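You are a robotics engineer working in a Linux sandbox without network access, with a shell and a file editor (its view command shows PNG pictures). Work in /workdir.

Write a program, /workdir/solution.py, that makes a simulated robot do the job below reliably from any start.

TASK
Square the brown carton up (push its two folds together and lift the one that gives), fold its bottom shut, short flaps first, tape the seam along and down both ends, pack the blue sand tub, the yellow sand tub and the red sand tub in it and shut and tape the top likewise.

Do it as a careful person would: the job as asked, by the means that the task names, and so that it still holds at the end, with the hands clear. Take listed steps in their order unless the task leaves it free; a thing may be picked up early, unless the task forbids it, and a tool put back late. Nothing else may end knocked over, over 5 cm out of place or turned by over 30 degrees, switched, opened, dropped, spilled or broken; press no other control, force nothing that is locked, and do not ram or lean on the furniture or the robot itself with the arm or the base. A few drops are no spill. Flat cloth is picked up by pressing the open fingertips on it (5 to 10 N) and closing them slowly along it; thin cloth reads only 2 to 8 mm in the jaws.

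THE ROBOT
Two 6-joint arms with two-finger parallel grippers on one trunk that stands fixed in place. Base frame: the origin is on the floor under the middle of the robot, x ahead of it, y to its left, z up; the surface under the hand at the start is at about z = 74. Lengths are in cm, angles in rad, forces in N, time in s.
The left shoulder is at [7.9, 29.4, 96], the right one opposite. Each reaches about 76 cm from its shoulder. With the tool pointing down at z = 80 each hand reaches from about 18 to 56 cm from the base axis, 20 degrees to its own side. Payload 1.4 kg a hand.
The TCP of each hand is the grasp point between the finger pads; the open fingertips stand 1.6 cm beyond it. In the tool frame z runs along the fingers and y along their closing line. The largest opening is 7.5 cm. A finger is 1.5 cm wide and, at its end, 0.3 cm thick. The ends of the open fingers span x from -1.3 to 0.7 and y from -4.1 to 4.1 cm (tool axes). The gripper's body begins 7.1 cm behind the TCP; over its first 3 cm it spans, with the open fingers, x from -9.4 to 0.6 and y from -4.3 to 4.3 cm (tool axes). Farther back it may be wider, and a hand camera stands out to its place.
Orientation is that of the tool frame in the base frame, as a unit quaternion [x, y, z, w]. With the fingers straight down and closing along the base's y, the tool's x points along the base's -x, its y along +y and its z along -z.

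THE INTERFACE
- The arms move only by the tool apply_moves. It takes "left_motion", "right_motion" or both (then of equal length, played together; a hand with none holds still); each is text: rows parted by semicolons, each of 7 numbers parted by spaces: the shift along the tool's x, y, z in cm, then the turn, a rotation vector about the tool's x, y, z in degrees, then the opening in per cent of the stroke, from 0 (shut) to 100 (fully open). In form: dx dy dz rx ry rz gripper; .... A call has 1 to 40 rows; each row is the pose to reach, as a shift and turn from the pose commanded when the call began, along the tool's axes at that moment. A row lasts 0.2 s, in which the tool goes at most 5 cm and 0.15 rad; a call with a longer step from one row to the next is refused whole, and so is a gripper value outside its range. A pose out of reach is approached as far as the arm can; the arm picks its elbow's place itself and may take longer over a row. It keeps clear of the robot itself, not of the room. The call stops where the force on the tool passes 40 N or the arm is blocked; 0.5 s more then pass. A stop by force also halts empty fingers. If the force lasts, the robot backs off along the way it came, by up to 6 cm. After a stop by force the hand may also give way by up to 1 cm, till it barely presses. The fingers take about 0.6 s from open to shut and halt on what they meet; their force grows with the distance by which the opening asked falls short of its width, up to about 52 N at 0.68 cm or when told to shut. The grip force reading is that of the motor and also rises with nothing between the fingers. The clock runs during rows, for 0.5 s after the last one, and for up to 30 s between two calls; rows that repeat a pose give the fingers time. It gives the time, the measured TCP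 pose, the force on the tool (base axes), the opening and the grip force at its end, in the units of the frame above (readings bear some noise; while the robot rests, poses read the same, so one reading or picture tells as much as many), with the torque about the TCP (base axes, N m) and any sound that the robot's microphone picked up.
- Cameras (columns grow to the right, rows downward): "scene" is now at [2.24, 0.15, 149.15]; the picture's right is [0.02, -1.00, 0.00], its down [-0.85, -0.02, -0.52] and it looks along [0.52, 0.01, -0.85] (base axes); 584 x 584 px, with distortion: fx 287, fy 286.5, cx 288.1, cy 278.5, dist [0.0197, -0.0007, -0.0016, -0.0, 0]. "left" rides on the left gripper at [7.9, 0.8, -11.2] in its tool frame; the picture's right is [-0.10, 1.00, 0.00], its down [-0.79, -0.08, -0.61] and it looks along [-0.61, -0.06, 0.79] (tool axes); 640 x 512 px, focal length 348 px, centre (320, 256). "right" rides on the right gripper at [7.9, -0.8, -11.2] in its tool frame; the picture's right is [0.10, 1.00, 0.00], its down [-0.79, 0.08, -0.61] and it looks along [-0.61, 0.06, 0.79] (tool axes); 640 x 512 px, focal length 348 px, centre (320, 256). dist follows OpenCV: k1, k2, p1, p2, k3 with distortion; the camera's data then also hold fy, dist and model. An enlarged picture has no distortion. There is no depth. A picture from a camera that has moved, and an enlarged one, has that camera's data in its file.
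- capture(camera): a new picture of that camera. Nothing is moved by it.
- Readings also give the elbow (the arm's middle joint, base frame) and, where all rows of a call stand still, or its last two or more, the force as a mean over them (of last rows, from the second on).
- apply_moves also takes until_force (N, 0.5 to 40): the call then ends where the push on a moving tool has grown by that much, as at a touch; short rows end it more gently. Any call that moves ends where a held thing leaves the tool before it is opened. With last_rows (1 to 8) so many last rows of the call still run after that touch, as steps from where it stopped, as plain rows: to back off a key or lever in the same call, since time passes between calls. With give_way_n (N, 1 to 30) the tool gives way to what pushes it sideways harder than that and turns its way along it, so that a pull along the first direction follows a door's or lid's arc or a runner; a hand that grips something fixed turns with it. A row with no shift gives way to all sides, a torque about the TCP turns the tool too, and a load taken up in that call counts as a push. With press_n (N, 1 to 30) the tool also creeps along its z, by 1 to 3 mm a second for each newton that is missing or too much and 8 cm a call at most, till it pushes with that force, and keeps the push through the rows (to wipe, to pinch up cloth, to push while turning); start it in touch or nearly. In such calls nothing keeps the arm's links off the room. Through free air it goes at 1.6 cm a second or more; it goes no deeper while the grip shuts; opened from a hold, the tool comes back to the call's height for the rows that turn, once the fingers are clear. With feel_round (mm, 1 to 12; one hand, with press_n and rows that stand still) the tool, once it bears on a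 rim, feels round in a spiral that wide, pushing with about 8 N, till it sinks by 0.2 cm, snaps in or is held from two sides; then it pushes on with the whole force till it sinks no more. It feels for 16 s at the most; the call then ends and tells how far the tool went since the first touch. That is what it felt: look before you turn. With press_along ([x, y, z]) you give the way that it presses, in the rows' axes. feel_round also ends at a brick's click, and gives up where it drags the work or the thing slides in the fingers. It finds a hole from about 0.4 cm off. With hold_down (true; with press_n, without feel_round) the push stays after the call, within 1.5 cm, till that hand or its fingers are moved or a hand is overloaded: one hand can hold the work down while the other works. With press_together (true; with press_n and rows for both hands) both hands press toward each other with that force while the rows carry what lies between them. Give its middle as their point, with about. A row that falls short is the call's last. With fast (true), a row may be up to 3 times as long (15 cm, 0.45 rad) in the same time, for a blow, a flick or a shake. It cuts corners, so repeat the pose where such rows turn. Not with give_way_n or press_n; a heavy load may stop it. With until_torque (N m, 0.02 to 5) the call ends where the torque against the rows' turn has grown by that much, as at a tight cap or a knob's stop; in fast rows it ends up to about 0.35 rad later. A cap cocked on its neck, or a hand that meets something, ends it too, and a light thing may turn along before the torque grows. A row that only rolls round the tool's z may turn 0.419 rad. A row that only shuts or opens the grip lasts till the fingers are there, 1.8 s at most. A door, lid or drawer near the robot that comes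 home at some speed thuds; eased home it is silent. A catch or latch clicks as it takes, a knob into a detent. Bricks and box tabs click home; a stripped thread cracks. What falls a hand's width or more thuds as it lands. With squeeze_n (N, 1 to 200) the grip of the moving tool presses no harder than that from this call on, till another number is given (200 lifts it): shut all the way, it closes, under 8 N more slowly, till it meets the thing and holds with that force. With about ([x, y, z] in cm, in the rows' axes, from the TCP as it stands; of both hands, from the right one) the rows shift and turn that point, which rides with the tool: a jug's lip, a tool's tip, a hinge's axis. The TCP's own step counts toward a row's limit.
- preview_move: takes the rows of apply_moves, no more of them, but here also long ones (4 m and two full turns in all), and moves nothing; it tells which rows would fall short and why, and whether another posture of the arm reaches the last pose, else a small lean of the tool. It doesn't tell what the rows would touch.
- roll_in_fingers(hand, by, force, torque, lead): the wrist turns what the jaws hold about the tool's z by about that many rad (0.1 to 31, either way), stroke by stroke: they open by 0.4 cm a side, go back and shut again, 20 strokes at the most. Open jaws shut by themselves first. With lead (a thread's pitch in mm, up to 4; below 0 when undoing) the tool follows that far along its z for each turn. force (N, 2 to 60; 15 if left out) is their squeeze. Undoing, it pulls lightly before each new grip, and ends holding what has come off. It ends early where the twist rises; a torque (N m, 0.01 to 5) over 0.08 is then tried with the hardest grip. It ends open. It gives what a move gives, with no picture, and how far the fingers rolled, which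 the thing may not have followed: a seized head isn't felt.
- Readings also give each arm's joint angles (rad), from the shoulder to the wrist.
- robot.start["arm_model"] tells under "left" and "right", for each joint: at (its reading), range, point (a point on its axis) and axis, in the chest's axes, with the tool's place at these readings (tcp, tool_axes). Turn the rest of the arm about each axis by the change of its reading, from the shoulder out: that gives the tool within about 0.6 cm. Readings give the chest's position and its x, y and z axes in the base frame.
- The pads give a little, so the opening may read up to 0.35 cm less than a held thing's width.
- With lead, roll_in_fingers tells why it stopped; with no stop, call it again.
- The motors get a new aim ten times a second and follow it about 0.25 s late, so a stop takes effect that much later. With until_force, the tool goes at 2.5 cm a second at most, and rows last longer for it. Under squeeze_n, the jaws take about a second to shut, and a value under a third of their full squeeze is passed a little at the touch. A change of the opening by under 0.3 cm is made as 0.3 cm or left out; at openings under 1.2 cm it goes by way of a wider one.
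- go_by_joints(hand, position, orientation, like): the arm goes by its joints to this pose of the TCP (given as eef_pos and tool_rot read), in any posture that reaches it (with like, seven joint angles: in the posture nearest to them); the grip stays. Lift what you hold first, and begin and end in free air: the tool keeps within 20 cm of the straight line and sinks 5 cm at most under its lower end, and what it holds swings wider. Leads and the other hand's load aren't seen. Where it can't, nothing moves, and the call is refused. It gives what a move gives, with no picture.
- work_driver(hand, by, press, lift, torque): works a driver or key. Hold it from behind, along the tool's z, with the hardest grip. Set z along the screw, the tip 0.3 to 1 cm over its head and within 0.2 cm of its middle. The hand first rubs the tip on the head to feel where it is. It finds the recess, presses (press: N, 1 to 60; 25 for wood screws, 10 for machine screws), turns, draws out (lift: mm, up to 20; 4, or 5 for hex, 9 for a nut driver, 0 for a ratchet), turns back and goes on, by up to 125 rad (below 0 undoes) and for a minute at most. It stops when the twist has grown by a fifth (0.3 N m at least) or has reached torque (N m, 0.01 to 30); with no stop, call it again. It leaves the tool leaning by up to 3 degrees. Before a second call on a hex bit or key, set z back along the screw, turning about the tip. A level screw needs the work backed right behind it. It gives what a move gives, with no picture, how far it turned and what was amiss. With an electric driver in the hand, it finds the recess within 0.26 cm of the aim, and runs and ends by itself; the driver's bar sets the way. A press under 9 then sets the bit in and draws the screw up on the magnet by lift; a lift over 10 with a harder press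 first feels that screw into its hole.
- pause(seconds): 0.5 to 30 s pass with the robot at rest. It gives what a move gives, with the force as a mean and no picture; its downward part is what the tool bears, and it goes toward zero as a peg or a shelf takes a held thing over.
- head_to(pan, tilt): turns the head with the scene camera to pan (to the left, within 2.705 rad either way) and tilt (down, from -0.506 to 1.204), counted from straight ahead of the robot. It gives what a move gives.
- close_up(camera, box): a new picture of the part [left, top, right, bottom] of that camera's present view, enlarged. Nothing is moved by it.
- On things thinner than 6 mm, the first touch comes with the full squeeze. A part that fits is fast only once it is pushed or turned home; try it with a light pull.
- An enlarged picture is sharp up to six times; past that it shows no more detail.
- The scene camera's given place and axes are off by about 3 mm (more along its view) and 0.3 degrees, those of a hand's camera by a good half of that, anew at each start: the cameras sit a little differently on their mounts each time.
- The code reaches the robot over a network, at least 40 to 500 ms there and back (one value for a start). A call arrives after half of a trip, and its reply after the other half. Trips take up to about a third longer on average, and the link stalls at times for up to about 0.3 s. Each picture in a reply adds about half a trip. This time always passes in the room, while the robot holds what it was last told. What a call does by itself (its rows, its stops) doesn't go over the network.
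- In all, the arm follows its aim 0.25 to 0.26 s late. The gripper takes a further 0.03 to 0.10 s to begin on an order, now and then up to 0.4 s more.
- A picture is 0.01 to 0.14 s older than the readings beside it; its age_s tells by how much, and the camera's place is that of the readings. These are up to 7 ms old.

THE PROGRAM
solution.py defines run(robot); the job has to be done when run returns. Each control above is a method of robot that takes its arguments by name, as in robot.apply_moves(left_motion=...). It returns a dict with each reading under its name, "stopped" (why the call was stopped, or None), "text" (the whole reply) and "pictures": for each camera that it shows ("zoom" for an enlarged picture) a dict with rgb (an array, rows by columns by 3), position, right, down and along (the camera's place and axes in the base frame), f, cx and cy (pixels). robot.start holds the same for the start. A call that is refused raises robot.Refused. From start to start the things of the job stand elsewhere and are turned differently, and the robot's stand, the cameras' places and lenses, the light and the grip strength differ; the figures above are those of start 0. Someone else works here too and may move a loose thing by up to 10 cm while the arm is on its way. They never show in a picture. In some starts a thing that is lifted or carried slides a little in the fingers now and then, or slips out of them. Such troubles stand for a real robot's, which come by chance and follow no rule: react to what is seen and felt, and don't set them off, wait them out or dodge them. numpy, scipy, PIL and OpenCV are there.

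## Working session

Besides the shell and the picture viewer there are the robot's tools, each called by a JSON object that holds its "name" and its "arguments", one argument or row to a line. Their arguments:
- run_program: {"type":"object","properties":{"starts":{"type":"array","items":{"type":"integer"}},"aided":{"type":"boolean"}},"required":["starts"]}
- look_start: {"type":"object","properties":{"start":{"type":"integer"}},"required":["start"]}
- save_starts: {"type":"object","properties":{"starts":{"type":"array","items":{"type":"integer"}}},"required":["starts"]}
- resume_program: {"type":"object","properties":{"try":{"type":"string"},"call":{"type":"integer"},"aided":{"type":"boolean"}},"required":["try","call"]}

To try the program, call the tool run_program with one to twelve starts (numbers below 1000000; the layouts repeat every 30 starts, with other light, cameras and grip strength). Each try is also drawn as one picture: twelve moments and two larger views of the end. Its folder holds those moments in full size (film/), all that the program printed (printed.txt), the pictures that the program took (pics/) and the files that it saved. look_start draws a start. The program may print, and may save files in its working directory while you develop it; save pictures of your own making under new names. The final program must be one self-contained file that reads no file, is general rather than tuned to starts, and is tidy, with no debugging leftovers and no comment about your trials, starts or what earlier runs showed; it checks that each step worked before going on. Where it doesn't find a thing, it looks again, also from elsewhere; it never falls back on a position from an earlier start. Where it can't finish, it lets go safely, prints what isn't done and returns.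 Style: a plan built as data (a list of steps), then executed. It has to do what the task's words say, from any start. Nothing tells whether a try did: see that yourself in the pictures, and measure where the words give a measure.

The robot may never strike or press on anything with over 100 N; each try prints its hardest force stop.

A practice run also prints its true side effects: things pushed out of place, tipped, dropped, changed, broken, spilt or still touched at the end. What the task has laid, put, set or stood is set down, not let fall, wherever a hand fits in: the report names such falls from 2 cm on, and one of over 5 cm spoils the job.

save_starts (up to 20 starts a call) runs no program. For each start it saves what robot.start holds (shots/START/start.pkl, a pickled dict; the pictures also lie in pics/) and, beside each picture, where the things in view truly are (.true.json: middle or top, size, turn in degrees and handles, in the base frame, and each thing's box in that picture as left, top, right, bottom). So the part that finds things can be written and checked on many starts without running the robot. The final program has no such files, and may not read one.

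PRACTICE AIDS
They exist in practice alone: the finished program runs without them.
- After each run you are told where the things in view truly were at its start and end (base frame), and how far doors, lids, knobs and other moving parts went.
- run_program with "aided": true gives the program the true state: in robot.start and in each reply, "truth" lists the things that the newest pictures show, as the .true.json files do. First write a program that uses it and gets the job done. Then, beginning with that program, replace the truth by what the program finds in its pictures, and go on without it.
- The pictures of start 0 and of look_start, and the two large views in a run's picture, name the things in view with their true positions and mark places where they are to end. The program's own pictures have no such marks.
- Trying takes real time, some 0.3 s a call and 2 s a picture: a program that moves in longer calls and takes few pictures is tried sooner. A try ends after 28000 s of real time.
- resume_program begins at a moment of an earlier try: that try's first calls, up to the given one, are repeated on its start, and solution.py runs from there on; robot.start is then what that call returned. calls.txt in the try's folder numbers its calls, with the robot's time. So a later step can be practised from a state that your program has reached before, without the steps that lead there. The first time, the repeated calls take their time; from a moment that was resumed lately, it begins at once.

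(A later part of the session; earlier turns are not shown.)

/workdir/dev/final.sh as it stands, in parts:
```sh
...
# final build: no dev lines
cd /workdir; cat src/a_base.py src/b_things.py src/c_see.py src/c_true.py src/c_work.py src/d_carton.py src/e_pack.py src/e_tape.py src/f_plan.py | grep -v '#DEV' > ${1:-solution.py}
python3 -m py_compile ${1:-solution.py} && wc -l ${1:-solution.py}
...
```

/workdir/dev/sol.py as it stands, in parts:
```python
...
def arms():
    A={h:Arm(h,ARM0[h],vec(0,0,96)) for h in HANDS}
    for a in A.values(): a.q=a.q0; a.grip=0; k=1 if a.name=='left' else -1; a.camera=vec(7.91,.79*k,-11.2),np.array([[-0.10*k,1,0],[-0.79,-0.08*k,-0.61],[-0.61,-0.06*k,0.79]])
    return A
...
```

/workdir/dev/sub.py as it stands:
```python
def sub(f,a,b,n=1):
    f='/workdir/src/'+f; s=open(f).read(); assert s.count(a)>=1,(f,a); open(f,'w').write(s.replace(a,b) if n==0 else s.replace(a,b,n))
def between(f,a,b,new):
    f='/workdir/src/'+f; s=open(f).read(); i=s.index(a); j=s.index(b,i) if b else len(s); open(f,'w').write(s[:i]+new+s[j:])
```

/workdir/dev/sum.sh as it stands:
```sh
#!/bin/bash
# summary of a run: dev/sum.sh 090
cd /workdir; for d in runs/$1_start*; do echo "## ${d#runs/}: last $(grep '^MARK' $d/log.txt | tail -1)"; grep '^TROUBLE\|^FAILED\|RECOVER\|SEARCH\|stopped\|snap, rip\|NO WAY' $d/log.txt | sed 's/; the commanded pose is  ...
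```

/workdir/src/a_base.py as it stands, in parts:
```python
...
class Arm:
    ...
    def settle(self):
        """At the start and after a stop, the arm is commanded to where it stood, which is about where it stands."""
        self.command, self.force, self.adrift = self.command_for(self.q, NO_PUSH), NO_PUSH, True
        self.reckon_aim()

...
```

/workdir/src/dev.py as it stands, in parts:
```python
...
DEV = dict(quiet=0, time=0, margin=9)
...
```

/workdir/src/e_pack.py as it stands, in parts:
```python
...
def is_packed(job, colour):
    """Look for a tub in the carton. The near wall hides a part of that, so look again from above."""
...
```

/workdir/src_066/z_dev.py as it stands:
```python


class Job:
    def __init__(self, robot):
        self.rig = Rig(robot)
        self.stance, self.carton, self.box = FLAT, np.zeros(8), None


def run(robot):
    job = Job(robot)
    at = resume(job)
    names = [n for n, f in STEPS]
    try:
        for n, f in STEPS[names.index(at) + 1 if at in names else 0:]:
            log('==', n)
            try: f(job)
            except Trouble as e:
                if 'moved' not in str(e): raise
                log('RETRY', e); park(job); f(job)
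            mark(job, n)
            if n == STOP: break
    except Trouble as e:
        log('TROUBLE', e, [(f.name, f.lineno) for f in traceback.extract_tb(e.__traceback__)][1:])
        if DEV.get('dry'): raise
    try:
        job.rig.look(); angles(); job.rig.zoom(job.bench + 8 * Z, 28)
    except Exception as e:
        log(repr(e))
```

```bash
cd /workdir && dev/sum.sh 101 | cut -c1-220; sed -n 455,475p runs/100_start66/calls.txt | cut -c1-100; cat dev/mk.sh; cat tmp/o2.py; cat src/z_dev.py
```

```text
## 101_start57: last MARK 26 1282.0
## 101_start60: last MARK 26 1315.6
t809 l (46.7 20.7 83.4) e(0.0 -0.1 -0.1) w0.5 stopped in row 4 (left hand): the held thing left the tool
TROUBLE a move was stopped: stopped in row 4 (left hand): the held thing left the tool [('pack', 1853), ('fetch_tub', 1841), ('take_tub', 1779), ('move', 358), ('play', 443)]
FAILED 17 pack the blue tub
## 101_start61: last MARK 26 1289.1
## 101_start63: last MARK 26 1472.9
## 101_start64: last MARK 26 1351.1
## 101_start66: last MARK 26 1237.6
## 101_start67: last MARK 26 1378.0
## 101_start69: last MARK 26 1440.9
t885 l (48.8 8.9 83.3) e(0.1 -0.1 0.1) w0.0 stopped in row 4 (left hand): the held thing left the tool
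TROUBLE a move was stopped: stopped in row 4 (left hand): the held thing left the tool [('pack', 1853), ('fetch_tub', 1841), ('take_tub', 1779), ('move', 358), ('play', 443)]
FAILED 17 pack the blue tub
## 101_start70: last MARK 26 1272.7
## 101_start71: last MARK 26 1391.8
## 101_start72: last MARK 26 1514.0
## 101_start73: last MARK 26 1428.8
455 957.6 s close_up
456 958.5 s close_up
457 964.8 s apply_moves
458 964.9 s capture
459 971.0 s apply_moves
460 971.0 s capture
461 971.2 s close_up
462 978.3 s apply_moves
463 984.6 s apply_moves
464 984.6 s close_up
465 985.9 s apply_moves
466 987.2 s apply_moves
467 988.2 s apply_moves
468 989.2 s apply_moves
469 990.3 s apply_moves
470 991.3 s apply_moves
471 992.3 s apply_moves
472 993.4 s apply_moves
473 994.4 s apply_moves
474 995.4 s apply_moves
475 996.4 s apply_moves
#!/bin/bash
# usage: [R=018:mark] [N=lines] dev/mk.sh extra files...   (dev build + dry run)
cd /workdir; cat src/a_base.py src/dev.py src/b_things.py src/c_*.py src/d_carton.py src/e_*.py src/f_plan.py src/t_truth.py src/z_dev.py "$@" > solution.py 2>/dev/null
if [ -n "$R" ]; then python3 - "$R" <<'P'
import sys,glob,pickle
t,m=sys.argv[1].split(':')
d=sorted(glob.glob('runs/%s*'%t))[0]
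tm,st=pickle.load(open('%s/state_%s.pkl'%(d,m),'rb'))
calls=[l.split() for l in open(d+'/calls.txt') if l.split() and l.split()[0].isdigit()]
c=[int(l[0]) for l in calls if float(l[1])<=tm+0.051][-1]
open('solution.py','a').write('\nRESUME = %r\nRESUME_AT = %r\n'%(st,m))
print('resume try',d[5:],'call',c)
P
fi
python3 -m py_compile solution.py
./py dev/dry.py 2>&1 | cut -c1-400 | tail -${N:-2}
STOP, DEV_ONCE = 26, 3


STOP, DEV_ONCE = None, 0
```

```bash
cd /workdir && awk '$2>935 && $2<975' runs/100_start66/calls.txt; cat > tmp/o3.py <<'E'
STOP, DEV_ONCE = None, 4
_resume = resume
def resume(job):
    k = _resume(job)
    if DEV.get('dry'): return k
    for arm in job.rig.arms.values():
        arm.grip = 0.0 if arm.width < 1 else 100.0
        arm.settle()
    print('red packed?', is_packed(job, 'red'), 'yellow?', is_packed(job, 'yellow'))
    return k
E
R=100_start66:18 dev/mk.sh tmp/o3.py
```

```text
443 938.6 s apply_moves
444 939.9 s apply_moves
445 940.0 s capture
446 942.5 s apply_moves
447 944.1 s apply_moves
448 944.1 s close_up
449 945.2 s apply_moves
450 946.2 s apply_moves
451 947.1 s apply_moves
452 956.0 s apply_moves
453 957.4 s apply_moves
454 957.5 s capture
455 957.6 s close_up
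456 958.5 s close_up
457 964.8 s apply_moves
458 964.9 s capture
459 971.0 s apply_moves
460 971.0 s capture
461 971.2 s close_up
resume try 100_start66 call 425
The carton is packed and taped.
DRY OK arms gap 1.7 time 322 cpu 6.5
```

{"name": "resume_program", "arguments": {
  "try": "100_start66",
  "call": 453,
  "aided": true
}}

```text
start 66: the program ran to its end; ended at 1311 s after 186 calls; force stops 0; side effects: none; picture: runs/102_start66/film.png
truly, at the start (base frame, cm): brown carton middle [46.3, -19.6, 74.2], turned -61.0 degrees; blue sand tub middle [49.0, 15.4, 76.5], turned -114.0 degrees; brown carton inside top [42.4, -21.8, 81.8], turned -61.0 degrees; yellow sand tub middle [50.9, 5.8, 76.5], turned -77.0 degrees; red sand tub middle [57.8, 12.9, 76.5], turned -107.0 degrees; brown carton left bottom flap middle [37.2, -20.6, 74.8], turned to 0.0 degrees (shut 90.0, open 0.0); brown carton left wall middle [44.6, -16.5, 74.8], turned to 2.0 degrees (shut 90.0, open 0.0); brown carton front bottom flap middle [38.5, -23.9, 74.2], turned to 0.0 degrees (shut 90.0, open 0.0); brown carton left top flap middle [52.1, -12.5, 74.8], turned to 0.0 degrees (shut 90.0, open 0.0); brown carton front top flap middle [54.1, -15.4, 74.2], turned to 0.0 degrees (shut 90.0, open 0.0); brown carton back bottom flap middle [45.7, -37.0, 75.1], turned to 0.0 degrees (shut 90.0, open 0.0); brown carton back wall middle [53.5, -32.8, 75.1], turned to 178.0 degrees (shut 90.0, open 0.0); brown carton back top flap middle [61.3, -28.5, 75.1], turned to 0.0 degrees (shut 90.0, open 0.0); folded yellow t-shirt middle [51.8, 35.8, 77.1], turned -89.0 degrees; folded yellow t-shirt middle [52.9, 35.1, 75.0], turned -91.0 degrees; order tray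 middle [52.5, 10.4, 74.6], turned -95.0 degrees
truly, at the end (base frame, cm): blue sand tub middle [47.5, -20.8, 76.4], turned -39.0 degrees; yellow sand tub middle [42.1, -16.7, 76.8], turned 13.0 degrees; red sand tub middle [51.2, -26.9, 76.8], turned -112.0 degrees; brown carton back wall middle [41.5, -26.3, 79.2], turned to 91.1 degrees (shut 90.0, open 0.0); folded yellow t-shirt middle [51.8, 35.8, 77.1], turned -89.0 degrees; brown carton back top flap middle [44.4, -23.9, 84.3], turned to 90.2 degrees (shut 90.0, open 0.0); folded yellow t-shirt middle [52.9, 35.1, 75.0], turned -91.0 degrees; brown carton right top flap middle [52.0, -27.0, 83.9], turned to 89.9 degrees (shut 90.0, open 0.0); brown carton back bottom flap middle [44.4, -23.9, 74.2], turned to 90.0 degrees (shut 90.0, open 0.0); brown carton left top flap middle [42.6, -15.6, 83.9], turned to 89.9 degrees (shut 90.0, open 0.0); brown carton right wall middle [54.5, -29.9, 79.2], turned to 88.9 degrees (shut 90.0, open 0.0)
truly, parts that move: brown carton left bottom flap turns from 90 (shut) to 0 (open) degrees: 0 at the start, 0 to 145.7 on the way, 89.7 at the end; brown carton left wall turns from 90 (shut) to 0 (open) degrees: 2 at the start, 2 to 135 on the way, 88.9 at the end; brown carton front bottom flap turns from 90 (shut) to 0 (open) degrees: 0 at the start, -34.7 to 90.3 on the way, 90 at the end; brown carton left top flap turns from 90 (shut) to 0 (open) degrees: 0 at the start, 0 to 126.4 on the way, 89.9 at the end; brown carton front top flap turns from 90 (shut) to 0 (open) degrees: 0 at the start, -22.5 to 90.3 on the way, 90.2 at the end; brown carton back bottom flap turns from 90 (shut) to 0 (open) degrees: 0 at the start, -19.7 to 90.3 on the way, 90 at the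 end; brown carton back wall turns from 90 (shut) to 0 (open) degrees: 178 at the start, 45 to 178 on the way, 91.1 at the end; brown carton back top flap turns from 90 (shut) to 0 (open) degrees: 0 at the start, -33.5 to 90.3 on the way, 90.2 at the end
red packed? False yellow? True
The carton is packed and taped.
```

```bash
cd /workdir && dev/final.sh tmp/final.py; grep -v '#DEV' src/b_things.py; grep -v '#DEV' src/d_carton.py
```

```text
2130 tmp/final.py
unused top: []
unused methods: []
unused attrs: ['__doc__']
undefined: []
longest 137 over 140: 0


# ---------------------------------------------------------------- the things

HALF_LENGTH, HALF_WIDTH, HALF_HEIGHT, FLAP, BOARD = 11.0, 7.5, 5.05, 7.5, 0.35
END, SIDE = HALF_LENGTH + BOARD, HALF_WIDTH + BOARD

COLOURS = ('blue', 'yellow', 'red')
TUB_RADIUS, TUB_HEIGHT, TRAY_FLOOR = 2.6, 4.2, 0.4


class Box(namedtuple('Box', 'centre yaw')):
    """The squared carton. s runs along its seam to the left, n across it away from the robot."""

    @property
    def s(self):
        return toward(self.yaw)

    @property
    def n(self):
        return toward(self.yaw - 90)

    @property
    def rim(self):
        return self.centre + HALF_HEIGHT * Z


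Gun = namedtuple('Gun', 'hub yaw')
Gun.__doc__ = "The tape gun lying on its side: the middle of its roll, and the heading from its handle to its head."

# Places on the gun, from the middle of its roll: toward its head, to its left, and up.
HANDLE = vec(-10.5, -2.6, -0.3)
ROLLER = vec(10.3, -6.0, 0)
GUN_MIDDLE = vec(-1, -1, 0)
GUN_WEIGHT = 4.5
GUN_HEIGHT = TABLE + 2.9
ROLLER_RADIUS = 1.2
GUN_BALLS = np.array([[3.9 * cos(a), 3.9 * sin(a), z, 1.8] for a in range(0, 360, 36) for z in (-1.4, 1.4)] + [[0, 0, 0, 3.4]]
                     + [[f, -2.6, 0, 1.7] for f in (-8, -11, -14, -17.5)] + [[*ROLLER, 2.7], [6.5, -4, 0, 2.8]])


def gun_block(gun):
    return Block(level(gun.hub + turn(Z, gun.yaw) @ vec(-3.8, -0.95, 0), GUN_HEIGHT), gun.yaw, vec(15.4, 6.4, 2.9))


# ---------------------------------------------------------------- squaring and standing the carton

def lies_in_place(job, place, distance, angle):
    box = see_box(job)
    return norm((box.centre - place.centre)[:2]) < distance and abs(box.yaw - place.yaw) < angle


def flat_is_in_place(job):
    return job.stance != FLAT or lies_in_place(job, job.flat, 2.2, 6)


# Tilts and rolls at which a finger bears with its rough end or back, not with its smooth edge.
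GRIPPING_LEANS = ((25, 0), (33, 0), (45, -85), (52, -80), (56, -70))


def slide_flat(job):
    """Press a fingertip of each hand on the flat carton, and draw it to the place where it is squared."""
    if flat_is_in_place(job):
        return
    rig, flat = job.rig, job.box
    rig.left.point = rig.right.point = TIP
    grips = {hand: (on_flat(job, flat, hand) - flat.centre) @ turn(Z, flat.yaw) for hand in HANDS}
    leans = {}

    def place(hand, share):
        centre, yaw = (a + share * (b - a) for a, b in zip(flat, job.flat))
        return centre + turn(Z, yaw) @ grips[hand]

    def tip(hand, share, above=0.0, push=0.0, drag=0.0):
        at, onward = place(hand, share), place(hand, share + 0.1) - place(hand, share - 0.1)
        R = lean(heading(at - rig.arms[hand].points[0]), *leans[hand])
        return Way(at + above * Z, R, 0, drag * onward / max(norm(onward), 0.4) - push * Z)

    for hand, arm in rig.arms.items():
        for leans[hand] in GRIPPING_LEANS:
            if arm.ease([tip(hand, share, above) for share in (0, 1) for above in (0, 4)]) > 0.18:
                break
        rig.travel(arm, tip(hand, 0, 4))
    confirm_box(job)
    rig.move(**{hand: [tip(hand, 0), tip(hand, 0, 0, 7)] for hand in HANDS}, step=0.5)
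    rig.follow(only=X + Y, **{hand: [tip(hand, share, 0, 7, 1.5) for share in (0.2, 0.4, 0.6, 0.8, 1, 1)] for hand in HANDS})
    rig.move(**{hand: [Way(arm.at(), force=NO_PUSH), Way(arm.at() + 4 * Z)] for hand, arm in rig.arms.items()})
    job.expect(box=job.flat)
    park(job)


def pin_flat(job, place, s, n):
    """Slide the left fingertips onto the rim by which the lower layer juts out, and press that down."""
    rig, arm = job.rig, job.rig.left
    place = level(place, rig.feel(arm, place + 0.7 * Z) + 0.3)
    rig.follow(only=Z, left=[Way(place + ahead * n, force=NO_PUSH) for ahead in (0, 0, 0.6, 1.2, 1.8, 2.4)])
    rig.move(left=Way(place + 3.2 * n - 1.2 * Z), step=0.5)
    landing = arm.at()
    if (landing - place)[2] > 0.7:
        raise Trouble('the left finger has missed the rim of the lower layer')
    rig.move(left=Way(landing, force=1.5 * n - 2.7 * s - 10 * Z))
    if (arm.at() - landing)[2] < -1.1:
        raise Trouble('the left finger slipped off the flat carton')


def square(job):
    """Hold the flat carton down, push its right fold toward the left one and lift it.

    The creases spring back, so the walls are taken well past upright.
    """
    rig, flat = job.rig, see_box(job)
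    middle, s, n = level(flat.centre, TABLE), flat.s, flat.n
    R_left = turn(s, -38) @ lean(flat.yaw - 180, 25)
    R_right = turn(n, 40) @ turn(s, -27) @ lean(flat.yaw - 90)
    rig.left.point, rig.right.point = TIP_EDGE, vec(0, -3.75, 1.6)
    pin, fold = middle - 1.5 * s - 14.5 * n, middle - 27.2 * s - 1.5 * n
    rig.travel(rig.left, Way(pin + 6 * Z, R_left, 0))
    rig.travel(rig.right, Way(fold + 6 * Z, R_right, 100))
    confirm_box(job)
    rig.move(left=Way(pin + Z), right=Way(fold + Z), step=2)
    fold = level(fold, rig.feel(rig.right, fold + 0.7 * Z))
    rig.move(right=Way(fold - 0.3 * Z, force=NO_PUSH))
    pin_flat(job, pin, s, n)
    rig.move(right=Way(fold + 1.7 * s + 0.2 * Z, force=4 * s), step=0.7)
    if (rig.right.at() - rig.right.goal()) @ s > 1.2:
        raise Trouble('the flat carton slid from under the left finger')
    hinge = middle - HALF_LENGTH * s + 0.5 * Z - 1.5 * n
    rig.right.point = vec(0, -3.75, 1.2)

    def arc(angle, radius, push):
        out = sin(angle) * Z - cos(angle) * s
        R = R_right @ turn(Y, 15 * np.clip((angle - 70) / 50, 0, 1))
        return Way(hinge + radius * out, R, force=-push * out * max(0, 1 - angle / 90))

    rig.move(right=[arc(a, 14.5, 4) for a in range(5, 91, 5)] + [arc(a, 13.5, 4) for a in range(95, 138, 6)], step=1.5)
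    rig.wait(6)
    rig.move(right=[arc(a, 13.5, 0) for a in range(130, 65, -10)])
    rig.move(left=[Way(force=NO_PUSH), Way(pin - 2.5 * n + 7 * Z)], right=Way(rig.right.goal() + 4 * Z - 4 * s))
    job.expect(LYING, Box(middle + n, flat.yaw))
    park(job)


def is_square(job):
    see_box(job, (FLAT, LYING))
    return job.stance == LYING and abs(job.carton[3] - 90) < 14


def pinch_board(job, arm):
    job.rig.move(**{arm.name: Way(grip=0)}, hold=2)
    if not 0.05 < arm.width < 0.7:
        raise Trouble('the %s hand has missed the flap' % arm.name)


def stand(job, stance):
    """Pinch the upper flap of the lying carton and tumble it onto its far end."""
    if job.stance == stance:
        return
    rig, arm, box, bench = job.rig, job.rig.right, see_box(job), job.bench
    foot = FLAP + 0.15 if stance == BOTTOM_UP else BOARD
    hinge = box.centre - HALF_HEIGHT * box.n + (HALF_WIDTH + BOARD / 2) * Z
    arm.point = TCP

    def pinch(hinge, tilt, yaw):
        R = lean(yaw - 90, tilt, 90)
        return Way(hinge - 5.5 * R[:, 2] - 5 * toward(yaw), R)

    def tumbled(angle, short=2.0, above=-0.3):
        lever = (HALF_WIDTH + SIDE + BOARD / 2) * Z - (2 * HALF_HEIGHT + foot) * bench.n
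        return bench.centre - (SIDE + short) * bench.n + above * Z + turn(bench.s, angle) @ lever

    take = pinch(hinge, 60, box.yaw)
    before = hinge - 6 * box.n - 5 * box.s + Z
    rig.travel(arm, Way(before - 3.5 * box.n + 3 * Z, take.R, 100))
    confirm_box(job)
    rig.move(right=[Way(before), take], step=2)
    pinch_board(job, arm)
    rig.move(right=[pinch(hinge + 6 * Z, 60, box.yaw), pinch(tumbled(55, 2, 3), 20, bench.yaw)], step=2)
    rig.move(right=[pinch(tumbled(a), tilt, bench.yaw) for a, tilt in ((55, 20), (65, 20), (75, 20), (83, 22), (90, 25))]
             + [pinch(tumbled(90, 0, 0), 25, bench.yaw)], step=1.5)
    rig.move(right=Way(grip=60), hold=1)
    rig.move(right=Way(arm.goal() - 6 * arm.aim[1][:, 2]))
    job.expect(stance, bench)
    park(job, 'right')


def is_standing(job, stance):
    see_box(job, (stance, LYING if stance == BOTTOM_UP else LYING_TAPED))
    return job.stance == stance


# ---------------------------------------------------------------- folding the flaps

def on_flap(box, inward, angle, radius, off):
    """A point on the flap that folds toward inward: so far from its crease, and so far off its outer face."""
    long = abs(inward @ box.n) > 0.5
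    crease = box.rim - (HALF_WIDTH + BOARD / 2) * inward if long else box.rim - BOARD * Z - (HALF_LENGTH + BOARD / 2) * inward
    return crease + radius * (sin(angle) * inward + cos(angle) * Z) + off * (sin(angle) * Z - cos(angle) * inward)


def folding_push(inward, angle, radius, stiffness, lag=0):
    """The push that a crease of this stiffness (N m / rad) takes; it yields from about 52 degrees on."""
    size = stiffness * math.radians(np.clip(angle, 0, 52)) / radius * 100
    return size * (cos(angle - lag) * inward - sin(angle - lag) * Z)


def pinch_long_flap(box, flap, along, tilt, angle, radius, grip, force):
    """The left hand's place on the near or the far long flap."""
    side = 1 if flap == FAR else -1
    R = turn(box.s, -side * angle) @ lean(box.yaw - 180, tilt)
    return Way(on_flap(box, -side * box.n, angle, radius, 0) + along * box.s, R, grip, force)


def spread(job):
    """Bend both long flaps outward, so that the short ones can pass between them."""
    rig, box = job.rig, see_box(job)
    s, n = box.s, box.n
    rig.left.point, rig.right.point = TCP, TIP
    farthest = [on_flap(box, -n, *pose, -0.6) + 4.5 * s for pose in ((20, 10.5), (-35, 6))]
    R_right = max((lean(azimuth, tilt) for tilt in (38, 44) for azimuth in (55, 48, 41)),
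                  key=lambda R: rig.right.ease([Way(place, R) for place in farthest]))

    def pinch(angle, radius=6.0, grip=0, stiffness=0.0):
        return pinch_long_flap(box, NEAR, 6.5, 55, angle, radius, grip, folding_push(-n, -angle, radius, stiffness))

    def tip(angle, radius=6.0, stiffness=0.0):
        return Way(on_flap(box, -n, angle, radius, -0.6) + 4.5 * s, R_right, 0, folding_push(n, -angle, radius, stiffness))

    rig.travel(rig.left, pinch(-10, 12, 50))
    confirm_box(job)
    rig.move(left=[pinch(0, 9, 50), pinch(0, 6, 50)], step=2)
    pinch_board(job, rig.left)
    rig.travel(rig.right, tip(20, 10.5))
    rig.move(right=tip(22, 6.5), step=2.5)
    sweep = range(10, -36, -5)
    rig.move(left=[pinch(min(0, a), stiffness=0.45) for a in sweep], right=[tip(a, stiffness=0.5) for a in sweep], step=1, hold=6)
    rig.move(left=[pinch(-20), pinch(-8), pinch(-8)], right=[tip(-20), tip(20), tip(20, 10.5)], step=2)
    rig.move(left=[pinch(-8, 6, 50), pinch(-8, 6, 50), pinch(-10, 11, 50)], step=2)
    job.expect(flaps=(-11, -8, *job.flaps[LEFT:]))
    park(job)


def is_spread(job):
    see_box(job, scan=(NEAR, FAR))
    return job.flaps[:LEFT].max() < 3


def fold_short_flaps(job):
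    """Push both short flaps in at once, well past shut or down to the tubs, so that they stay down."""
    rig, box = job.rig, see_box(job)
    deepest = 150 if job.stance == BOTTOM_UP else 120
    inward = dict(left=-box.s, right=box.s)
    rig.left.point = rig.right.point = TIP

    def tip(hand, extra, angle, radius, stiffness):
        first, last = dict(left=(lean(box.yaw - 155, 42 + extra), lean(box.yaw - 135, 40 + extra / 3)),
                           right=(lean(55 - extra, 40), lean(box.yaw - 45, 28 + extra / 2)))[hand]
        R = blend(first, last, np.clip((angle - 50) / 60, 0, 1))
        return Way(on_flap(box, inward[hand], angle, radius, 0.8), R, 0, folding_push(inward[hand], angle, radius, stiffness, 12))

    def tips(*poses):
        return {hand: [tip(hand, extras[hand], *pose) for pose in poses] for hand in HANDS}

    farthest = ((-35, 7.5, 0), (10, 7, 0), (50, 6, 0), (80, 8, 0), (110, 8, 0))
    extras = {hand: max(range(0, 21, 4), key=lambda extra: arm.ease([tip(hand, extra, *pose) for pose in farthest]))
              for hand, arm in rig.arms.items()}
    for hand, (way,) in tips((-35, 7.5, 0)).items():
        rig.travel(rig.arms[hand], way)
    confirm_box(job)
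    rig.move(**tips((-20, 6.6, 0)))
    rig.follow(**tips(*[(a, 6.0, 0.4) for a in range(0, deepest + 1, 10)]))
    rig.wait(10)
    rig.move(**tips((110, 6.2, 0.2), (85, 6.2, 0), (30, 7, 0), (-35, 7.5, 0)))
    job.expect(flaps=(*job.flaps[:LEFT], 82, 82))
    park(job)


def short_flaps_are_folded(job):
    see_box(job, scan=(LEFT, RIGHT))
    return job.flaps[LEFT:].min() > 62


def tuck_short_flaps(job, box, pinch):
    """Hold both short flaps down with the open right hand, while the left one draws the near flap over them."""
    rig, s, n = job.rig, box.s, box.n
    R = lean(box.yaw, 26, 90)
    rig.right.point = TIP + 3.9 * np.sign(R[:, 1] @ s) * Y
    spot = box.rim + 5.2 * s - 1.6 * n - 1.2 * Z
    above = Way(spot + 14 * Z - 5 * s + 2 * n, turn(s, -20) @ R, 100)
    between = Way(spot + 7 * Z - 2 * s + 0.5 * n, turn(s, -4) @ R)
    rig.travel(rig.right, above)
    rig.move(right=[between, Way(spot + 3.5 * Z, R), Way(spot, force=-5 * Z)], step=1.5)
    rig.move(left=pinch(34, 0, 2), swing=0.06)
    rig.move(right=[Way(spot + 3 * Z, force=NO_PUSH), between, above], step=2)


def fold_long_flap(job, flap):
    """Pinch a long flap by its left end, and keep it folded till its crease has set.

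    The second flap is held nearer to its crease, so that the fingers pass the edge of the first.
    """
    rig, arm, box = job.rig, job.rig.left, see_box(job)
    along, radius = (9.5, 4.8) if job.flaps[NEAR + FAR - flap] > 20 else (9.0, 6.2)

    def pinch(angle, grip=0, push=0.0, back=0.0):
        way = pinch_long_flap(box, flap, along, 76, angle, radius, grip, -push * Z)
        return way._replace(p=way.p - back * way.R[:, 2])

    first = max(-5, job.flaps[flap])
    arm.point = TCP
    rig.travel(arm, pinch(first, 55, 0, 7))
    confirm_box(job)
    rig.move(left=pinch(first, 55), step=2)
    pinch_board(job, arm)
    if job.stance == UPRIGHT and job.flaps[:LEFT].max() < 20:
        tuck_short_flaps(job, box, pinch)
        first = 34
    rig.move(left=[pinch(angle, 0, 5) for angle in (0, 15, 30, 45, 60, 75, 84) if angle > first], swing=0.06)
    rig.wait(8)
    rig.move(left=[pinch(60, 0, 3), pinch(50), pinch(50, 40), pinch(50, 40), pinch(50, 40, 0, 7)], step=2)
    job.flaps[flap] = 46
    job.expect(flaps=(*job.flaps[:LEFT], 88, 88))
    park(job)


def long_flap_is_folded(job, flap):
    see_box(job, scan=(NEAR, FAR))
    return job.flaps[flap] > 33


# ---------------------------------------------------------------- turning the carton

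TAPING_YAW = 131


def carry(job, route, axes):
    """Squeeze the carton's end walls between the two shut hands and take it along a route.

    The route yields the middle between the hands, the yaw and the hands' pitch; axes gives both tools' axes for these two.
    """
    rig, squeeze = job.rig, 5
    rig.left.point = rig.right.point = TIP
    walls = [END + 0.2, END + 0.2]

    def hands(middle, yaw, pitch, gap=0.0, push=0.0, back=0.0):
        return [Way(middle + (wall + gap) * out - back * R[:, 2], R, 0, -push * out)
                for wall, out, R in zip(walls, (toward(yaw), -toward(yaw)), axes(yaw, pitch))]

    def go(*poses, **pace):
        rig.move(*map(list, zip(*poses)), **pace)

    def away(middle, yaw, pitch):
        return hands(middle, yaw, pitch, 2.5, 0, 5)

    pose = next(route)
    for arm, way in zip(rig.arms.values(), away(*pose)):
        rig.travel(arm, way)
    confirm_box(job)
    go(hands(*pose, 2.5), hands(*pose), hands(*pose, 0, squeeze), step=1.5, hold=2)
    walls[:] = [(arm.at() - pose[0]) @ toward(pose[1]) * side for arm, side in zip(rig.arms.values(), (1, -1))]
    if abs(sum(walls) - 2 * END) > 3.5:
        raise Trouble('the hands have missed the end walls')
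    go(hands(*pose, 0, squeeze))
    for onward in route:
        count = max(1, int(max(abs(onward[1] - pose[1]), abs(onward[2] - pose[2])) / 8))
        stages = [[a + (b - a) * k / count for a, b in zip(pose, onward)] for k in range(1, count + 1)]
        go(*[hands(*stage, 0, squeeze) for stage in stages], step=1.2, swing=0.08)
        pose = onward
    go(hands(*pose), hands(*pose, 2.5), away(*pose), step=2)


def is_turned(job, place):
    return lies_in_place(job, getattr(job, place), 3, 6)


def swivel(job, place):
    """Slide and turn the carton on the table. It slips between the fingers, so what it lags is looked at and made up for."""
    def axes(yaw, pitch):
        s = toward(yaw)
        return lean(yaw - 170, 45, -90), turn(s, -pitch) @ frame(sin(9) * s - cos(9) * Z, toward(yaw - 90))

    def pose(box):
        return level(box.centre, job.box.centre[2] + 1) - 3 * box.n, box.yaw, np.interp(box.yaw, (90, 142), (35, 61))

    def route(goal):
        yield pose(job.box)
        yield pose(goal)
        job.expect(box=goal)
        yield pose(goal._replace(yaw=goal.yaw + np.clip(goal.yaw - see_box(job).yaw, -7, 6)))
        job.expect(box=goal)

    if not is_turned(job, place):
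        carry(job, route(getattr(job, place)), axes)
        park(job)


def against_end(inward, n, splay, pitch):
    """Tool axes that put a finger's rough back on an end wall; the pitch is counted from straight down toward n."""
    return frame(sin(splay) * inward + cos(splay) * (sin(pitch) * n - cos(pitch) * Z), np.cross(Z, n))


def lay_down(job):
    """Tilt the taped carton onto its far edge, draw that edge nearer, and ease the carton over onto a long wall."""
    def axes(yaw, pitch):
        s, n = toward(yaw), toward(yaw - 90)
        return against_end(-s, n, 50, pitch), against_end(s, n, 35, pitch)

    def tilted(edge, yaw, angle, press=0.0):
        lever = turn(toward(yaw), angle) @ ((HALF_HEIGHT + FLAP - 1) * Z - (SIDE + 3) * toward(yaw - 90))
        return edge + lever - press * Z, yaw, 58 - 0.35 * angle

    box = see_box(job)
    goal = vec(max(51, job.bench.centre[0] + 1), job.bench.centre[1], TABLE)
    first, last = level(box.centre + SIDE * box.n, TABLE), goal - 7 * X
    route = [tilted(first, box.yaw, 0), tilted(first, box.yaw, 18), tilted(last, 90, 22)]
    route += [tilted(last, 90, angle, 0.7) for angle in (35, 48, 60, 72)] + [(goal - X + (SIDE + 3.3) * Z, 90, 35)]
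    carry(job, iter(route), axes)
    job.expect(LYING_TAPED, Box(goal + 5 * X, 90), (0, 0, 0, 0))
    park(job)


def is_laid_down(job):
    """Standing, the carton has the same outline either way up; only the tape tells which way it is."""
    job.flaps[:] = 0
    see_box(job, (LYING_TAPED, UPRIGHT))
    if job.stance == UPRIGHT:
        job.expect(BOTTOM_UP, flaps=(90, 90, 90, 90))
        if tape_cover(job)[0] < 0.6:
            job.expect(UPRIGHT, flaps=(0, 0, 0, 0))
    return job.stance != BOTTOM_UP
```

```bash
cd /workdir && cat src/e_tape.py
```

```text
# ---------------------------------------------------------------- the tape gun

Grasp = namedtuple('Grasp', 'place axes')
Grasp.__doc__ = "The TCP and the tool axes in the gun's own axes."


def handle_grasp(tilt, reverse=False, roll=0):
    return Grasp(HANDLE + 2 * abs(sin(roll)) * Z, turn(X, roll) @ frame(vec(sin(tilt), 0, -cos(tilt)), -Y if reverse else Y))


# Only with the hand the other way round can the roller be brought to both ends of the carton.
TAPING = handle_grasp(15, reverse=True)
MOVING = [handle_grasp(tilt) for tilt in range(19, 60, 6)] + [handle_grasp(tilt, reverse=True) for tilt in (15, 25, 5)]
STRETCHING = [handle_grasp(tilt, reverse, roll) for roll in (-18, 18, -30, 30) for tilt in (0, 20) for reverse in (False, True)]


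def at_handle(gun, grasp, above=0.0, back=0.0, grip=None):
    R = turn(Z, gun.yaw) @ grasp.axes
    return Way(gun.hub + turn(Z, gun.yaw) @ grasp.place + above * Z - back * R[:, 2], R, grip)


def hold_gun(job, grasp):
    job.grasp = grasp
    job.rig.right.take(GUN_WEIGHT, (GUN_MIDDLE - grasp.place) @ grasp.axes,
                       np.c_[(GUN_BALLS[:, :3] - grasp.place) @ grasp.axes, GUN_BALLS[:, 3]], partial(lay_gun, job, job.gun))


def take_gun(job, grasp):
    """Come over the gun's handle, centre the fingers on it by the hand's own camera, and lift it."""
    rig, arm = job.rig, job.rig.right
    arm.point = TCP
    rig.travel(arm, at_handle(job.gun, grasp, 0, 7, 80))
    view = rig.look('right')
    beside = np.linspace(-4, 4, 41)
    top = job.gun.hub + np.array([[HANDLE + vec(f, l, 1.3) for l in beside] for f in range(-6, 3)]) @ turn(Z, job.gun.yaw).T
    red = view.sample(Colours(view, job.table).reddish.astype(np.float32), top) > 0.5
    middles = [beside[row].mean() for row in red if 7 < row.sum() < 23]
    log('   HAND gun', red.sum(1), f1(middles))  #DEV
    if len(middles) < 3 or abs(np.median(middles)) > 1.8:
        raise Trouble('the tape gun has been moved')
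    gun = job.gun._replace(hub=job.gun.hub + np.median(middles) * toward(job.gun.yaw + 90))
    rig.move(right=[at_handle(gun, grasp, 0, 4), at_handle(gun, grasp)], step=2)
    rig.move(right=Way(grip=0), hold=2)
    if not 1.6 < arm.width < 3.2:
        raise Trouble("the right hand has missed the tape gun's handle")
    del rig.blocks['gun']
    hold_gun(job, grasp)
    rig.move(right=at_handle(gun, grasp, 4), step=1)


def lay_gun(job, gun):
    """The gun sags in the fingers, so its head lands first; it is let go only when the handle is down too."""
    rig, arm, grasp = job.rig, job.rig.right, job.grasp
    arm.point = TCP
    rig.travel(arm, at_handle(gun, grasp, 5))
    rig.move(right=at_handle(gun, grasp, 0.5), step=1)
    arm.release()
    rig.follow(only=Z, right=[at_handle(gun, grasp)] * 2)
    rig.move(right=Way(arm.at() - 0.3 * Z, grip=80), hold=2)
    rig.move(right=at_handle(gun, grasp, 0, 7))
    job.gun = gun
    rig.blocks['gun'] = gun_block(gun)


def gun_lies_at(job, place):
    gun, place = see_gun(job), getattr(job, place)
    return norm(gun_block(gun).centre - gun_block(place).centre) < 2.8 and abs(gun.yaw - place.yaw) < 12


def move_gun(job, place):
    """Lay the gun elsewhere. The grasp leans as far as the reach demands; if none suits both places, it goes in stages."""
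    def ease(grasp):
        return arm.ease([at_handle(gun, grasp, *offset) for gun in (job.gun, goal) for offset in ((0, 0), (5, 0), (0, 7))])

    arm = job.rig.right
    for _ in range(3):
        if gun_lies_at(job, place):
            return
        arm.point = TCP
        for grasps, share in product((MOVING, STRETCHING), (1, 0.6, 0.4)):
            goal = Gun(*(a + share * (b - a) for a, b in zip(job.gun, getattr(job, place))))
            grasp = max(grasps, key=ease)
            if ease(grasp) > 0.1:
                break
        else:
            raise Trouble('the tape gun is out of reach')
        log('   share', share, f1(grasp.axes[:, 2] * 57), ease(grasp))  #DEV
        take_gun(job, grasp)
        lay_gun(job, goal)
        park(job, 'right')


# ---------------------------------------------------------------- taping

TAIL = 5.0
FAR_TILT = -55
WALL_PUSH, TOP_PUSH = 4.0, 6.0


class Seam:
    """Places for the roller: so far along the seam from its right end, and so high over the shut flaps."""

    def __init__(self, job):
        self.rig, self.arm, self.grasp = job.rig, job.rig.right, job.grasp
        self.s, self.n = job.box.s, job.box.n
        self.corner = job.box.rim + BOARD * Z - END * self.s
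        self.arm.point = (ROLLER - self.grasp.place) @ self.grasp.axes

    def way(self, along, up, tilt=0, ahead=0.0, down=0.0):
        head, left = sin(tilt) * self.s - cos(tilt) * Z, -sin(tilt) * Z - cos(tilt) * self.s
        R = np.column_stack([head, left, np.cross(head, left)]) @ self.grasp.axes
        return Way(self.corner + along * self.s + up * Z, R, 0, ahead * self.s - down * Z)

    def roller(self):
        offset = self.arm.at() - self.corner
        return offset @ self.s, offset[2]

    def go(self, *places, step=1.5):
        DEV['quiet'] = 1  #DEV
        self.rig.move(right=[self.way(*place) for place in places], step=step)
        DEV['quiet'] = 0; log('t%.0f' % DEV['time'], f1(places[-1]), '-> s %.2f z %.2f n %.2f' % (*self.roller(), (self.arm.at() - self.corner) @ self.n), '*%.2f' % DEV['share']['right'] if DEV['share']['right'] < 1 else '', DEV.pop('heard', ''))  #DEV
        if abs((self.arm.at() - self.corner) @ self.n) > 2:
            raise Trouble('the roller has run off the seam')
        return self.roller()

    def confirm_tape(self):
        if 'snap' in self.rig.heard():
            raise Trouble('the tape has torn')


def hold_flaps(job):
    """Press both long flaps shut with the left hand's two fingertips. A push that slants along the fingers spares the soft wrist."""
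    rig, arm, box = job.rig, job.rig.left, job.box
    spot = box.rim + 9 * box.s
    arm.point = TIP_EDGE

    def tips(above, grip, push=0):
        """The more upright the hand, the less it lags; it leans as far as the reach demands."""
        ways = [Way(spot + above * Z, lean(box.yaw - 180, tilt), grip, -push * (Z + 0.3 * box.s)) for tilt in range(39, 66, 2)]
        return max(ways, key=lambda way: arm.ease([way]))

    rig.travel(arm, tips(7, 100))
    confirm_box(job)
    rig.move(left=tips(3.9, 100), step=1.5)
    log('   TILT', round(math.degrees(math.acos(-tips(0.3, 40).R[2, 2]))))  #DEV
    rig.move(left=[tips(3.1, 80, 4), tips(1.9, 54, 9), tips(0.3, 40, 12)], step=1)
    angles()  #DEV
    if (arm.at() - spot)[2] > 1.3:
        raise Trouble('the long flaps do not go shut')
    job.expect(flaps=(90, 90, 90, 90))
    see_box(job)


def see_roller(job):
    """The gun shifts in the fingers, so hold its head beyond the carton's end and measure how it sits."""
    seam = Seam(job)
    job.rig.travel(seam.arm, seam.way(-5.5, -2))
    job.rig.wait(0.5)
    p, R = seam.arm.fk(seam.arm.q)
    view = job.rig.zoom(seam.arm.at() + 5 * Z, 13)
    colours = Colours(view, job.table)
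    carton = silhouette(view, carton_shape(job.stance, job.carton)) > 0
    evidence = evidence_of(colours.orange, carton | ~(colours.orange | colours.table & (colours.light < 0.2)))

    def grasp(values):
        return Grasp(TAPING.place + vec(values[1], 0, values[2]), turn(Y, values[0]) @ TAPING.axes)

    def shape(values):
        place, axes = grasp(values)
        return head_shape(p - R @ axes.T @ place, R @ axes.T)

    values, misfit = fit_outline(view, evidence, shape, [vec(sag, 0, 0) for sag in range(-20, 21, 4)], (2, 0.4, 0.4),
                                 lambda v: 0.01 * (v[1] ** 2 + v[2] ** 2))
    log('   ROLLER', f1(values), 'misfit %.2f' % misfit); dev_overlay('roller', view, evidence, shape(values))  #DEV
    if misfit > 0.35 or abs(values[0]) > 18:
        raise Trouble('the tape gun has slipped in the fingers')
    hold_gun(job, grasp(values))


def stick_to_wall(seam, *heights):
    """Roll up the right end wall through these heights, and press harder at the last till the tape is heard to unroll."""
    for push in (WALL_PUSH, WALL_PUSH + 1, WALL_PUSH + 2):
        for height in heights if push == WALL_PUSH else heights[-1:]:
            if seam.go((seam.roller()[0], height, 0, push), step=1)[0] > 1:
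                raise Trouble('the end wall gives way')
        if 'rip' in seam.rig.heard():
            return True
    return False


def start_strip(seam):
    """Stick the tape to the right end wall, and roll it up over the edge and onto the flaps. Returns where that wall is.

    The push is eased at the edge, or the roller would leap so far that the tape tears.
    """
    seam.go((-4, -TAIL), (-3, -TAIL))
    seam.rig.heard()
    seam.go((-ROLLER_RADIUS - 0.6, -TAIL, 0, 2.5))
    if not stick_to_wall(seam, -TAIL):
        raise Trouble('the tape does not stick to the end wall')
    seam.go((seam.roller()[0], -3.4, 0, WALL_PUSH), step=1)
    seam.rig.heard()
    stick_to_wall(seam, -2, -1.2)
    wall = seam.roller()[0]
    seam.go((wall, -1.1, 0, 1), (wall, 1, 0, 1), (wall + 3, 1.2), step=1)
    along, up = seam.go((wall + 3, 0.5, 0, 0.5, TOP_PUSH))
    if along < wall + 1.3:
        raise Trouble('the roller has not come over the edge')
    seam.go((wall + 8.5, up, 0, 0.5, TOP_PUSH), step=1)
    seam.confirm_tape()
    return wall


def anchor(job):
    """Move the left hand out of the gun's way, and hold the carton down by its far side."""
    rig, arm, box = job.rig, job.rig.left, job.box
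    arm.point = TIP
    rig.move(left=[Way(force=NO_PUSH), Way(arm.goal() + 3 * Z + 2 * box.s, None, 0)])
    spot = box.rim + 6.5 * box.s + 6.2 * box.n
    rig.travel(arm, Way(spot + 3.5 * Z, lean(box.yaw - 221, 68, -35), 0))
    rig.move(left=Way(spot), step=1.5)
    rig.move(left=Way(arm.at(), force=-12 * Z))
    angles()  #DEV


def end_strip(job, seam, first_wall):
    """Roll the tape on over the left edge and down the left end wall, and tip the gun till its blade cuts."""
    rig = job.rig
    begin, top = seam.roller()
    edge = first_wall + ROLLER_RADIUS + 2 * END
    for t in (1 / 3, 2 / 3, 1):
        top = seam.go((begin + t * (edge - 3 - begin), top, t * FAR_TILT, 0.3, TOP_PUSH), step=1)[1]
    rig.zoom(job.box.rim, 20); angles(); gun_truth(job, seam)  #DEV
    for ahead in np.arange(edge - 2.5, edge + 4, 0.5):
        along, up = seam.go((ahead, top, FAR_TILT, 0, 4.5))
        if up < top - 1.3:
            break
    wall = seam.go((along, top - 2.4, FAR_TILT, -2, 1.5))[0]
    wall = seam.go((wall, top - 2.4, FAR_TILT, -WALL_PUSH, 1))[0]
    low = top - ROLLER_RADIUS - TAIL + 0.3
    seam.go((wall, low, FAR_TILT, -WALL_PUSH), step=1)
    rig.zoom(job.box.rim, 20); angles(); gun_truth(job, seam)  #DEV
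    seam.confirm_tape()
    for tilt in (-46, -41, -38, -35):
        seam.go((wall, low, tilt, -2.5))
        if 'snap' in rig.heard():
            break
    seam.go((wall, low, tilt - 5), (wall + 1.5, low, tilt - 5))
    rig.move(left=[Way(force=NO_PUSH), Way(rig.left.goal() + 2 * Z), Way(rig.left.goal() + 3 * Z + 3 * seam.n)])
    park(job, 'left')
    seam.go((wall + 3, low + 1, tilt - 5), (wall + 3, top + 2, tilt - 5))


def tape(job):
    """Shut the long flaps and lay one strip from the right end wall along the seam to the left end wall."""
    see_box(job)
    see_gun(job)
    take_gun(job, TAPING)
    hold_flaps(job)
    see_roller(job)
    seam = Seam(job)
    gun_truth(job, seam)  #DEV
    wall = start_strip(seam)
    anchor(job)
    end_strip(job, seam, wall)
    lay_gun(job, job.gun_rest)
    park(job)


def tape_cover(job):
    """The shares of the seam and of the top of the left end wall that are redder than the board beside them."""
    box = job.box
    view = job.rig.zoom(box.rim, 16)
    colour = log_colour(view)
    redness = colour[..., 0] - colour[..., 2]
    seam = [box.rim + BOARD * Z + along * box.s for along in np.linspace(-10.3, 10.3, 30)]
    tail = [box.rim + END * box.s - down * Z for down in np.linspace(0.6, 5.4, 25)]
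    shares = []
    for line, least in ((seam, 0.08), (tail, 0.055)):
        near, left, right, far = view.sample(redness, np.array([line + aside * box.n for aside in (-5.5, -0.5, 0.5, 5.5)]))
        excess = np.minimum(left, right) - (near + far) / 2
        log('   COVER', np.round(100 * np.percentile(excess, (0, 25, 50, 100))))  #DEV
        shares.append((excess > least).mean())
    return shares


def is_taped(job):
    see_box(job)
    seam, tail = tape_cover(job)
    job.expect(flaps=(90, 90, 90, 90))
    if seam < 0.5:
        see_box(job, scan=(NEAR, FAR))
    return seam > 0.9 and tail > 0.5
```

```bash
cd /workdir && dev/final.sh && grep -n -i "truth\|pickle\|open(\|DEV\|log(\|debug\|run 0\|start [0-9]\|import " solution.py; echo ---; grep -n "#" solution.py | grep -v "# -----"; echo ---; grep -v '#DEV' src/c_true.py; cp solution.py tmp/final_v1.py; md5sum solution.py
```

```text
2130 solution.py
unused top: []
unused methods: []
unused attrs: ['__doc__']
undefined: []
longest 137 over 140: 0
5:import math
6:from collections import namedtuple
7:from functools import partial
8:from itertools import product, takewhile
10:import cv2
11:import numpy as np
12:from scipy import ndimage
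13:from scipy.optimize import least_squares, minimize
14:from scipy.spatial.transform import Rotation
603:    return np.log(cv2.GaussianBlur(view.rgb.astype(np.float32), (0, 0), 0.8) + 4)
---
558:# Places on the gun, from the middle of its roll: toward its head, to its left, and up.
682:# The carton's stances: which way its long walls' width and its open end point, and how high its middle is.
1123:# Poses (x, y, z, azimuth, tilt, roll) in which the scene camera sees a hand's landmarks against the table.
1177:# Tilts and rolls at which a finger bears with its rough end or back, not with its smooth edge.
1558:# The hand is nearly as long as the carton's opening, so it leans for the two outer places.
1752:# Only with the hand the other way round can the roller be brought to both ends of the carton.
---


# ---------------------------------------------------------------- finding out where the hands truly are

def finger(side, sections):
    return np.array([(x, side * (STROKE / 2 + 0.15 + y), z) for z, back, thick in sections for x in (back, 0.7) for y in (0, thick)])


def landmarks(arm):
    """In tool axes: the hand camera's case and the two open fingertips, and the parts that they grow out of."""
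    middle, axes = arm.camera[0] - 1.2 * arm.camera[1][2], arm.camera[1]
    marks = [cuboid(middle, 1.1, axes)] + [finger(side, ((1.6, -0.4, 0.15), (-1.4, -3.7, 1))) for side in (1, -1)]
    stems = [np.vstack([cuboid(middle, 0.6), cuboid(vec(-2, 0, -12.5), 0.7)])]
    return marks, stems + [finger(side, ((-1.2, -3.5, 1), (-5.5, -9, 2.2))) for side in (1, -1)]


def outline_filter(view, arm, q, which):
    """A filter that answers to a landmark's dark outline on a light ground, its corner in the picture, and the share in sight."""
    p, R = arm.fk(q)
    marks, stems = ([view.pixel(p + part @ R.T) for part in parts] for parts in landmarks(arm))
    mark, scale = marks.pop(which), view.scale(p)
    corner = np.floor(mark.min(0) - 0.7 * scale).astype(int)
    body, rest = np.zeros((2, *np.ceil(mark.max(0) + 0.7 * scale - corner).astype(int)[::-1]), np.uint8)
    paint(body, mark - corner)
    for other in marks + stems:
        paint(rest, other - corner)
    paint_balls(rest, view, np.delete(arm.balls(q), [0, 1, 2, 3, 4, 5, 14, 15, 16], 0) * (1, 1, 1, 0.9), corner)
    whole = cv2.GaussianBlur(body.astype(np.float32), (0, 0), 0.15 * scale) - body
    seen = whole * (cv2.GaussianBlur(rest, (0, 0), 0.1 * scale) < 30)
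    outer, inner = np.maximum(seen, 0), np.maximum(-seen, 0)
    return outer / (outer.sum() + 1) - inner / (inner.sum() + 1), corner, np.abs(seen).sum() / np.abs(whole).sum()


def find_landmark(view, light, arm, q, which, reach):
    """The pixel at which a landmark's middle is seen, within reach of where it is expected, or None."""
    pattern, corner, share = outline_filter(view, arm, q, which)
    p, R = arm.fk(q)
    span = int(reach * view.scale(p)) + 2
    size = np.array(pattern.shape[::-1]) + 2 * span
    window = cv2.getRectSubPix(np.clip(light, -0.9, -0.15), tuple(size.tolist()), tuple((corner - span + (size - 1) / 2).tolist()))
    contrast = cv2.GaussianBlur(cv2.matchTemplate(window, pattern, cv2.TM_CCORR), (0, 0), 1)
    if share < 0.5 or contrast.max() < 0.2:
        return None
    shift = np.array(cv2.minMaxLoc(contrast)[3]) - span
    return view.pixel(p + R @ landmarks(arm)[0][which].mean(0)) + shift


ERROR_SPREAD = np.r_[np.radians([1, 1, 1, 4, 4, 4]), 2, 2, 2, 0.25, 0.25, 0.25]


def fit_arm(arm, shots, touches):
    """Fit the errors of the joint readings to pictures (view, lightness, joint angles) and to touches (joint angles, height).

    Returns how many of the landmarks agree with the fit.
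    """
    middles = [mark.mean(0) for mark in landmarks(arm)[0]]
    errors = np.zeros(12)

    def misses(x, sightings):
        arm.dq, arm.dp = x[:6], x[6:9]
        poses = [arm.fk(q) for _, _, q in shots]
        return np.array([(shots[k][0].pixel(poses[k][0] + poses[k][1] @ (middles[which] + x[9:] * (which == 0))) - pixel)
                         / shots[k][0].scale(poses[k][0]) for k, which, pixel in sightings]).reshape(-1, 2)

    def residuals(x, sightings, noise):
        seen = misses(x, sightings).ravel() / noise
        felt = [(lowest_point(arm, q) - z) / noise * 2 for q, z in touches]
        return np.r_[seen, felt, 0.7 * x / ERROR_SPREAD]

    arm.dq, arm.dp = errors[:6], errors[6:9]
    for reach, marks, noise in ((4, [0], 0.8), (2, [0, 1, 2], 0.4), (0.8, [0, 1, 2], 0.2)):
        found = [(k, which, find_landmark(view, light, arm, q, which, reach))
                 for k, (view, light, q) in enumerate(shots) for which in marks]
        found = [sighting for sighting in found if sighting[2] is not None]
        errors = least_squares(residuals, errors, loss='soft_l1', x_scale=ERROR_SPREAD, args=(found, noise)).x
        apart = np.linalg.norm(misses(errors, found), axis=1)
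    return int((apart < 0.4).sum())


def lowest_point(arm, q):
    p, R = arm.fk(q)
    return min((p + R @ vec(x, y, 1.6))[2] for x in (-0.4, 0.7) for y in (-0.25, 0.25))
63ddcaac3a961c21bba02bda7354a339  solution.py
```

```bash
cd /workdir && cat > tmp/e.py <<'E'
from sub import *
sub('c_see.py',"# The carton's stances: which way its long walls' width and its open end point, and how high its middle is.","# The carton's stances, and the angle between its long and short walls in each.")
E
PYTHONPATH=dev ./py tmp/e.py && dev/final.sh && cp solution.py tmp/final_v1.py && md5sum solution.py
```

```text
2130 solution.py
unused top: []
unused methods: []
unused attrs: ['__doc__']
undefined: []
longest 137 over 140: 0
b58446e77dd3b0487c866c003fe6b5bc  solution.py
```

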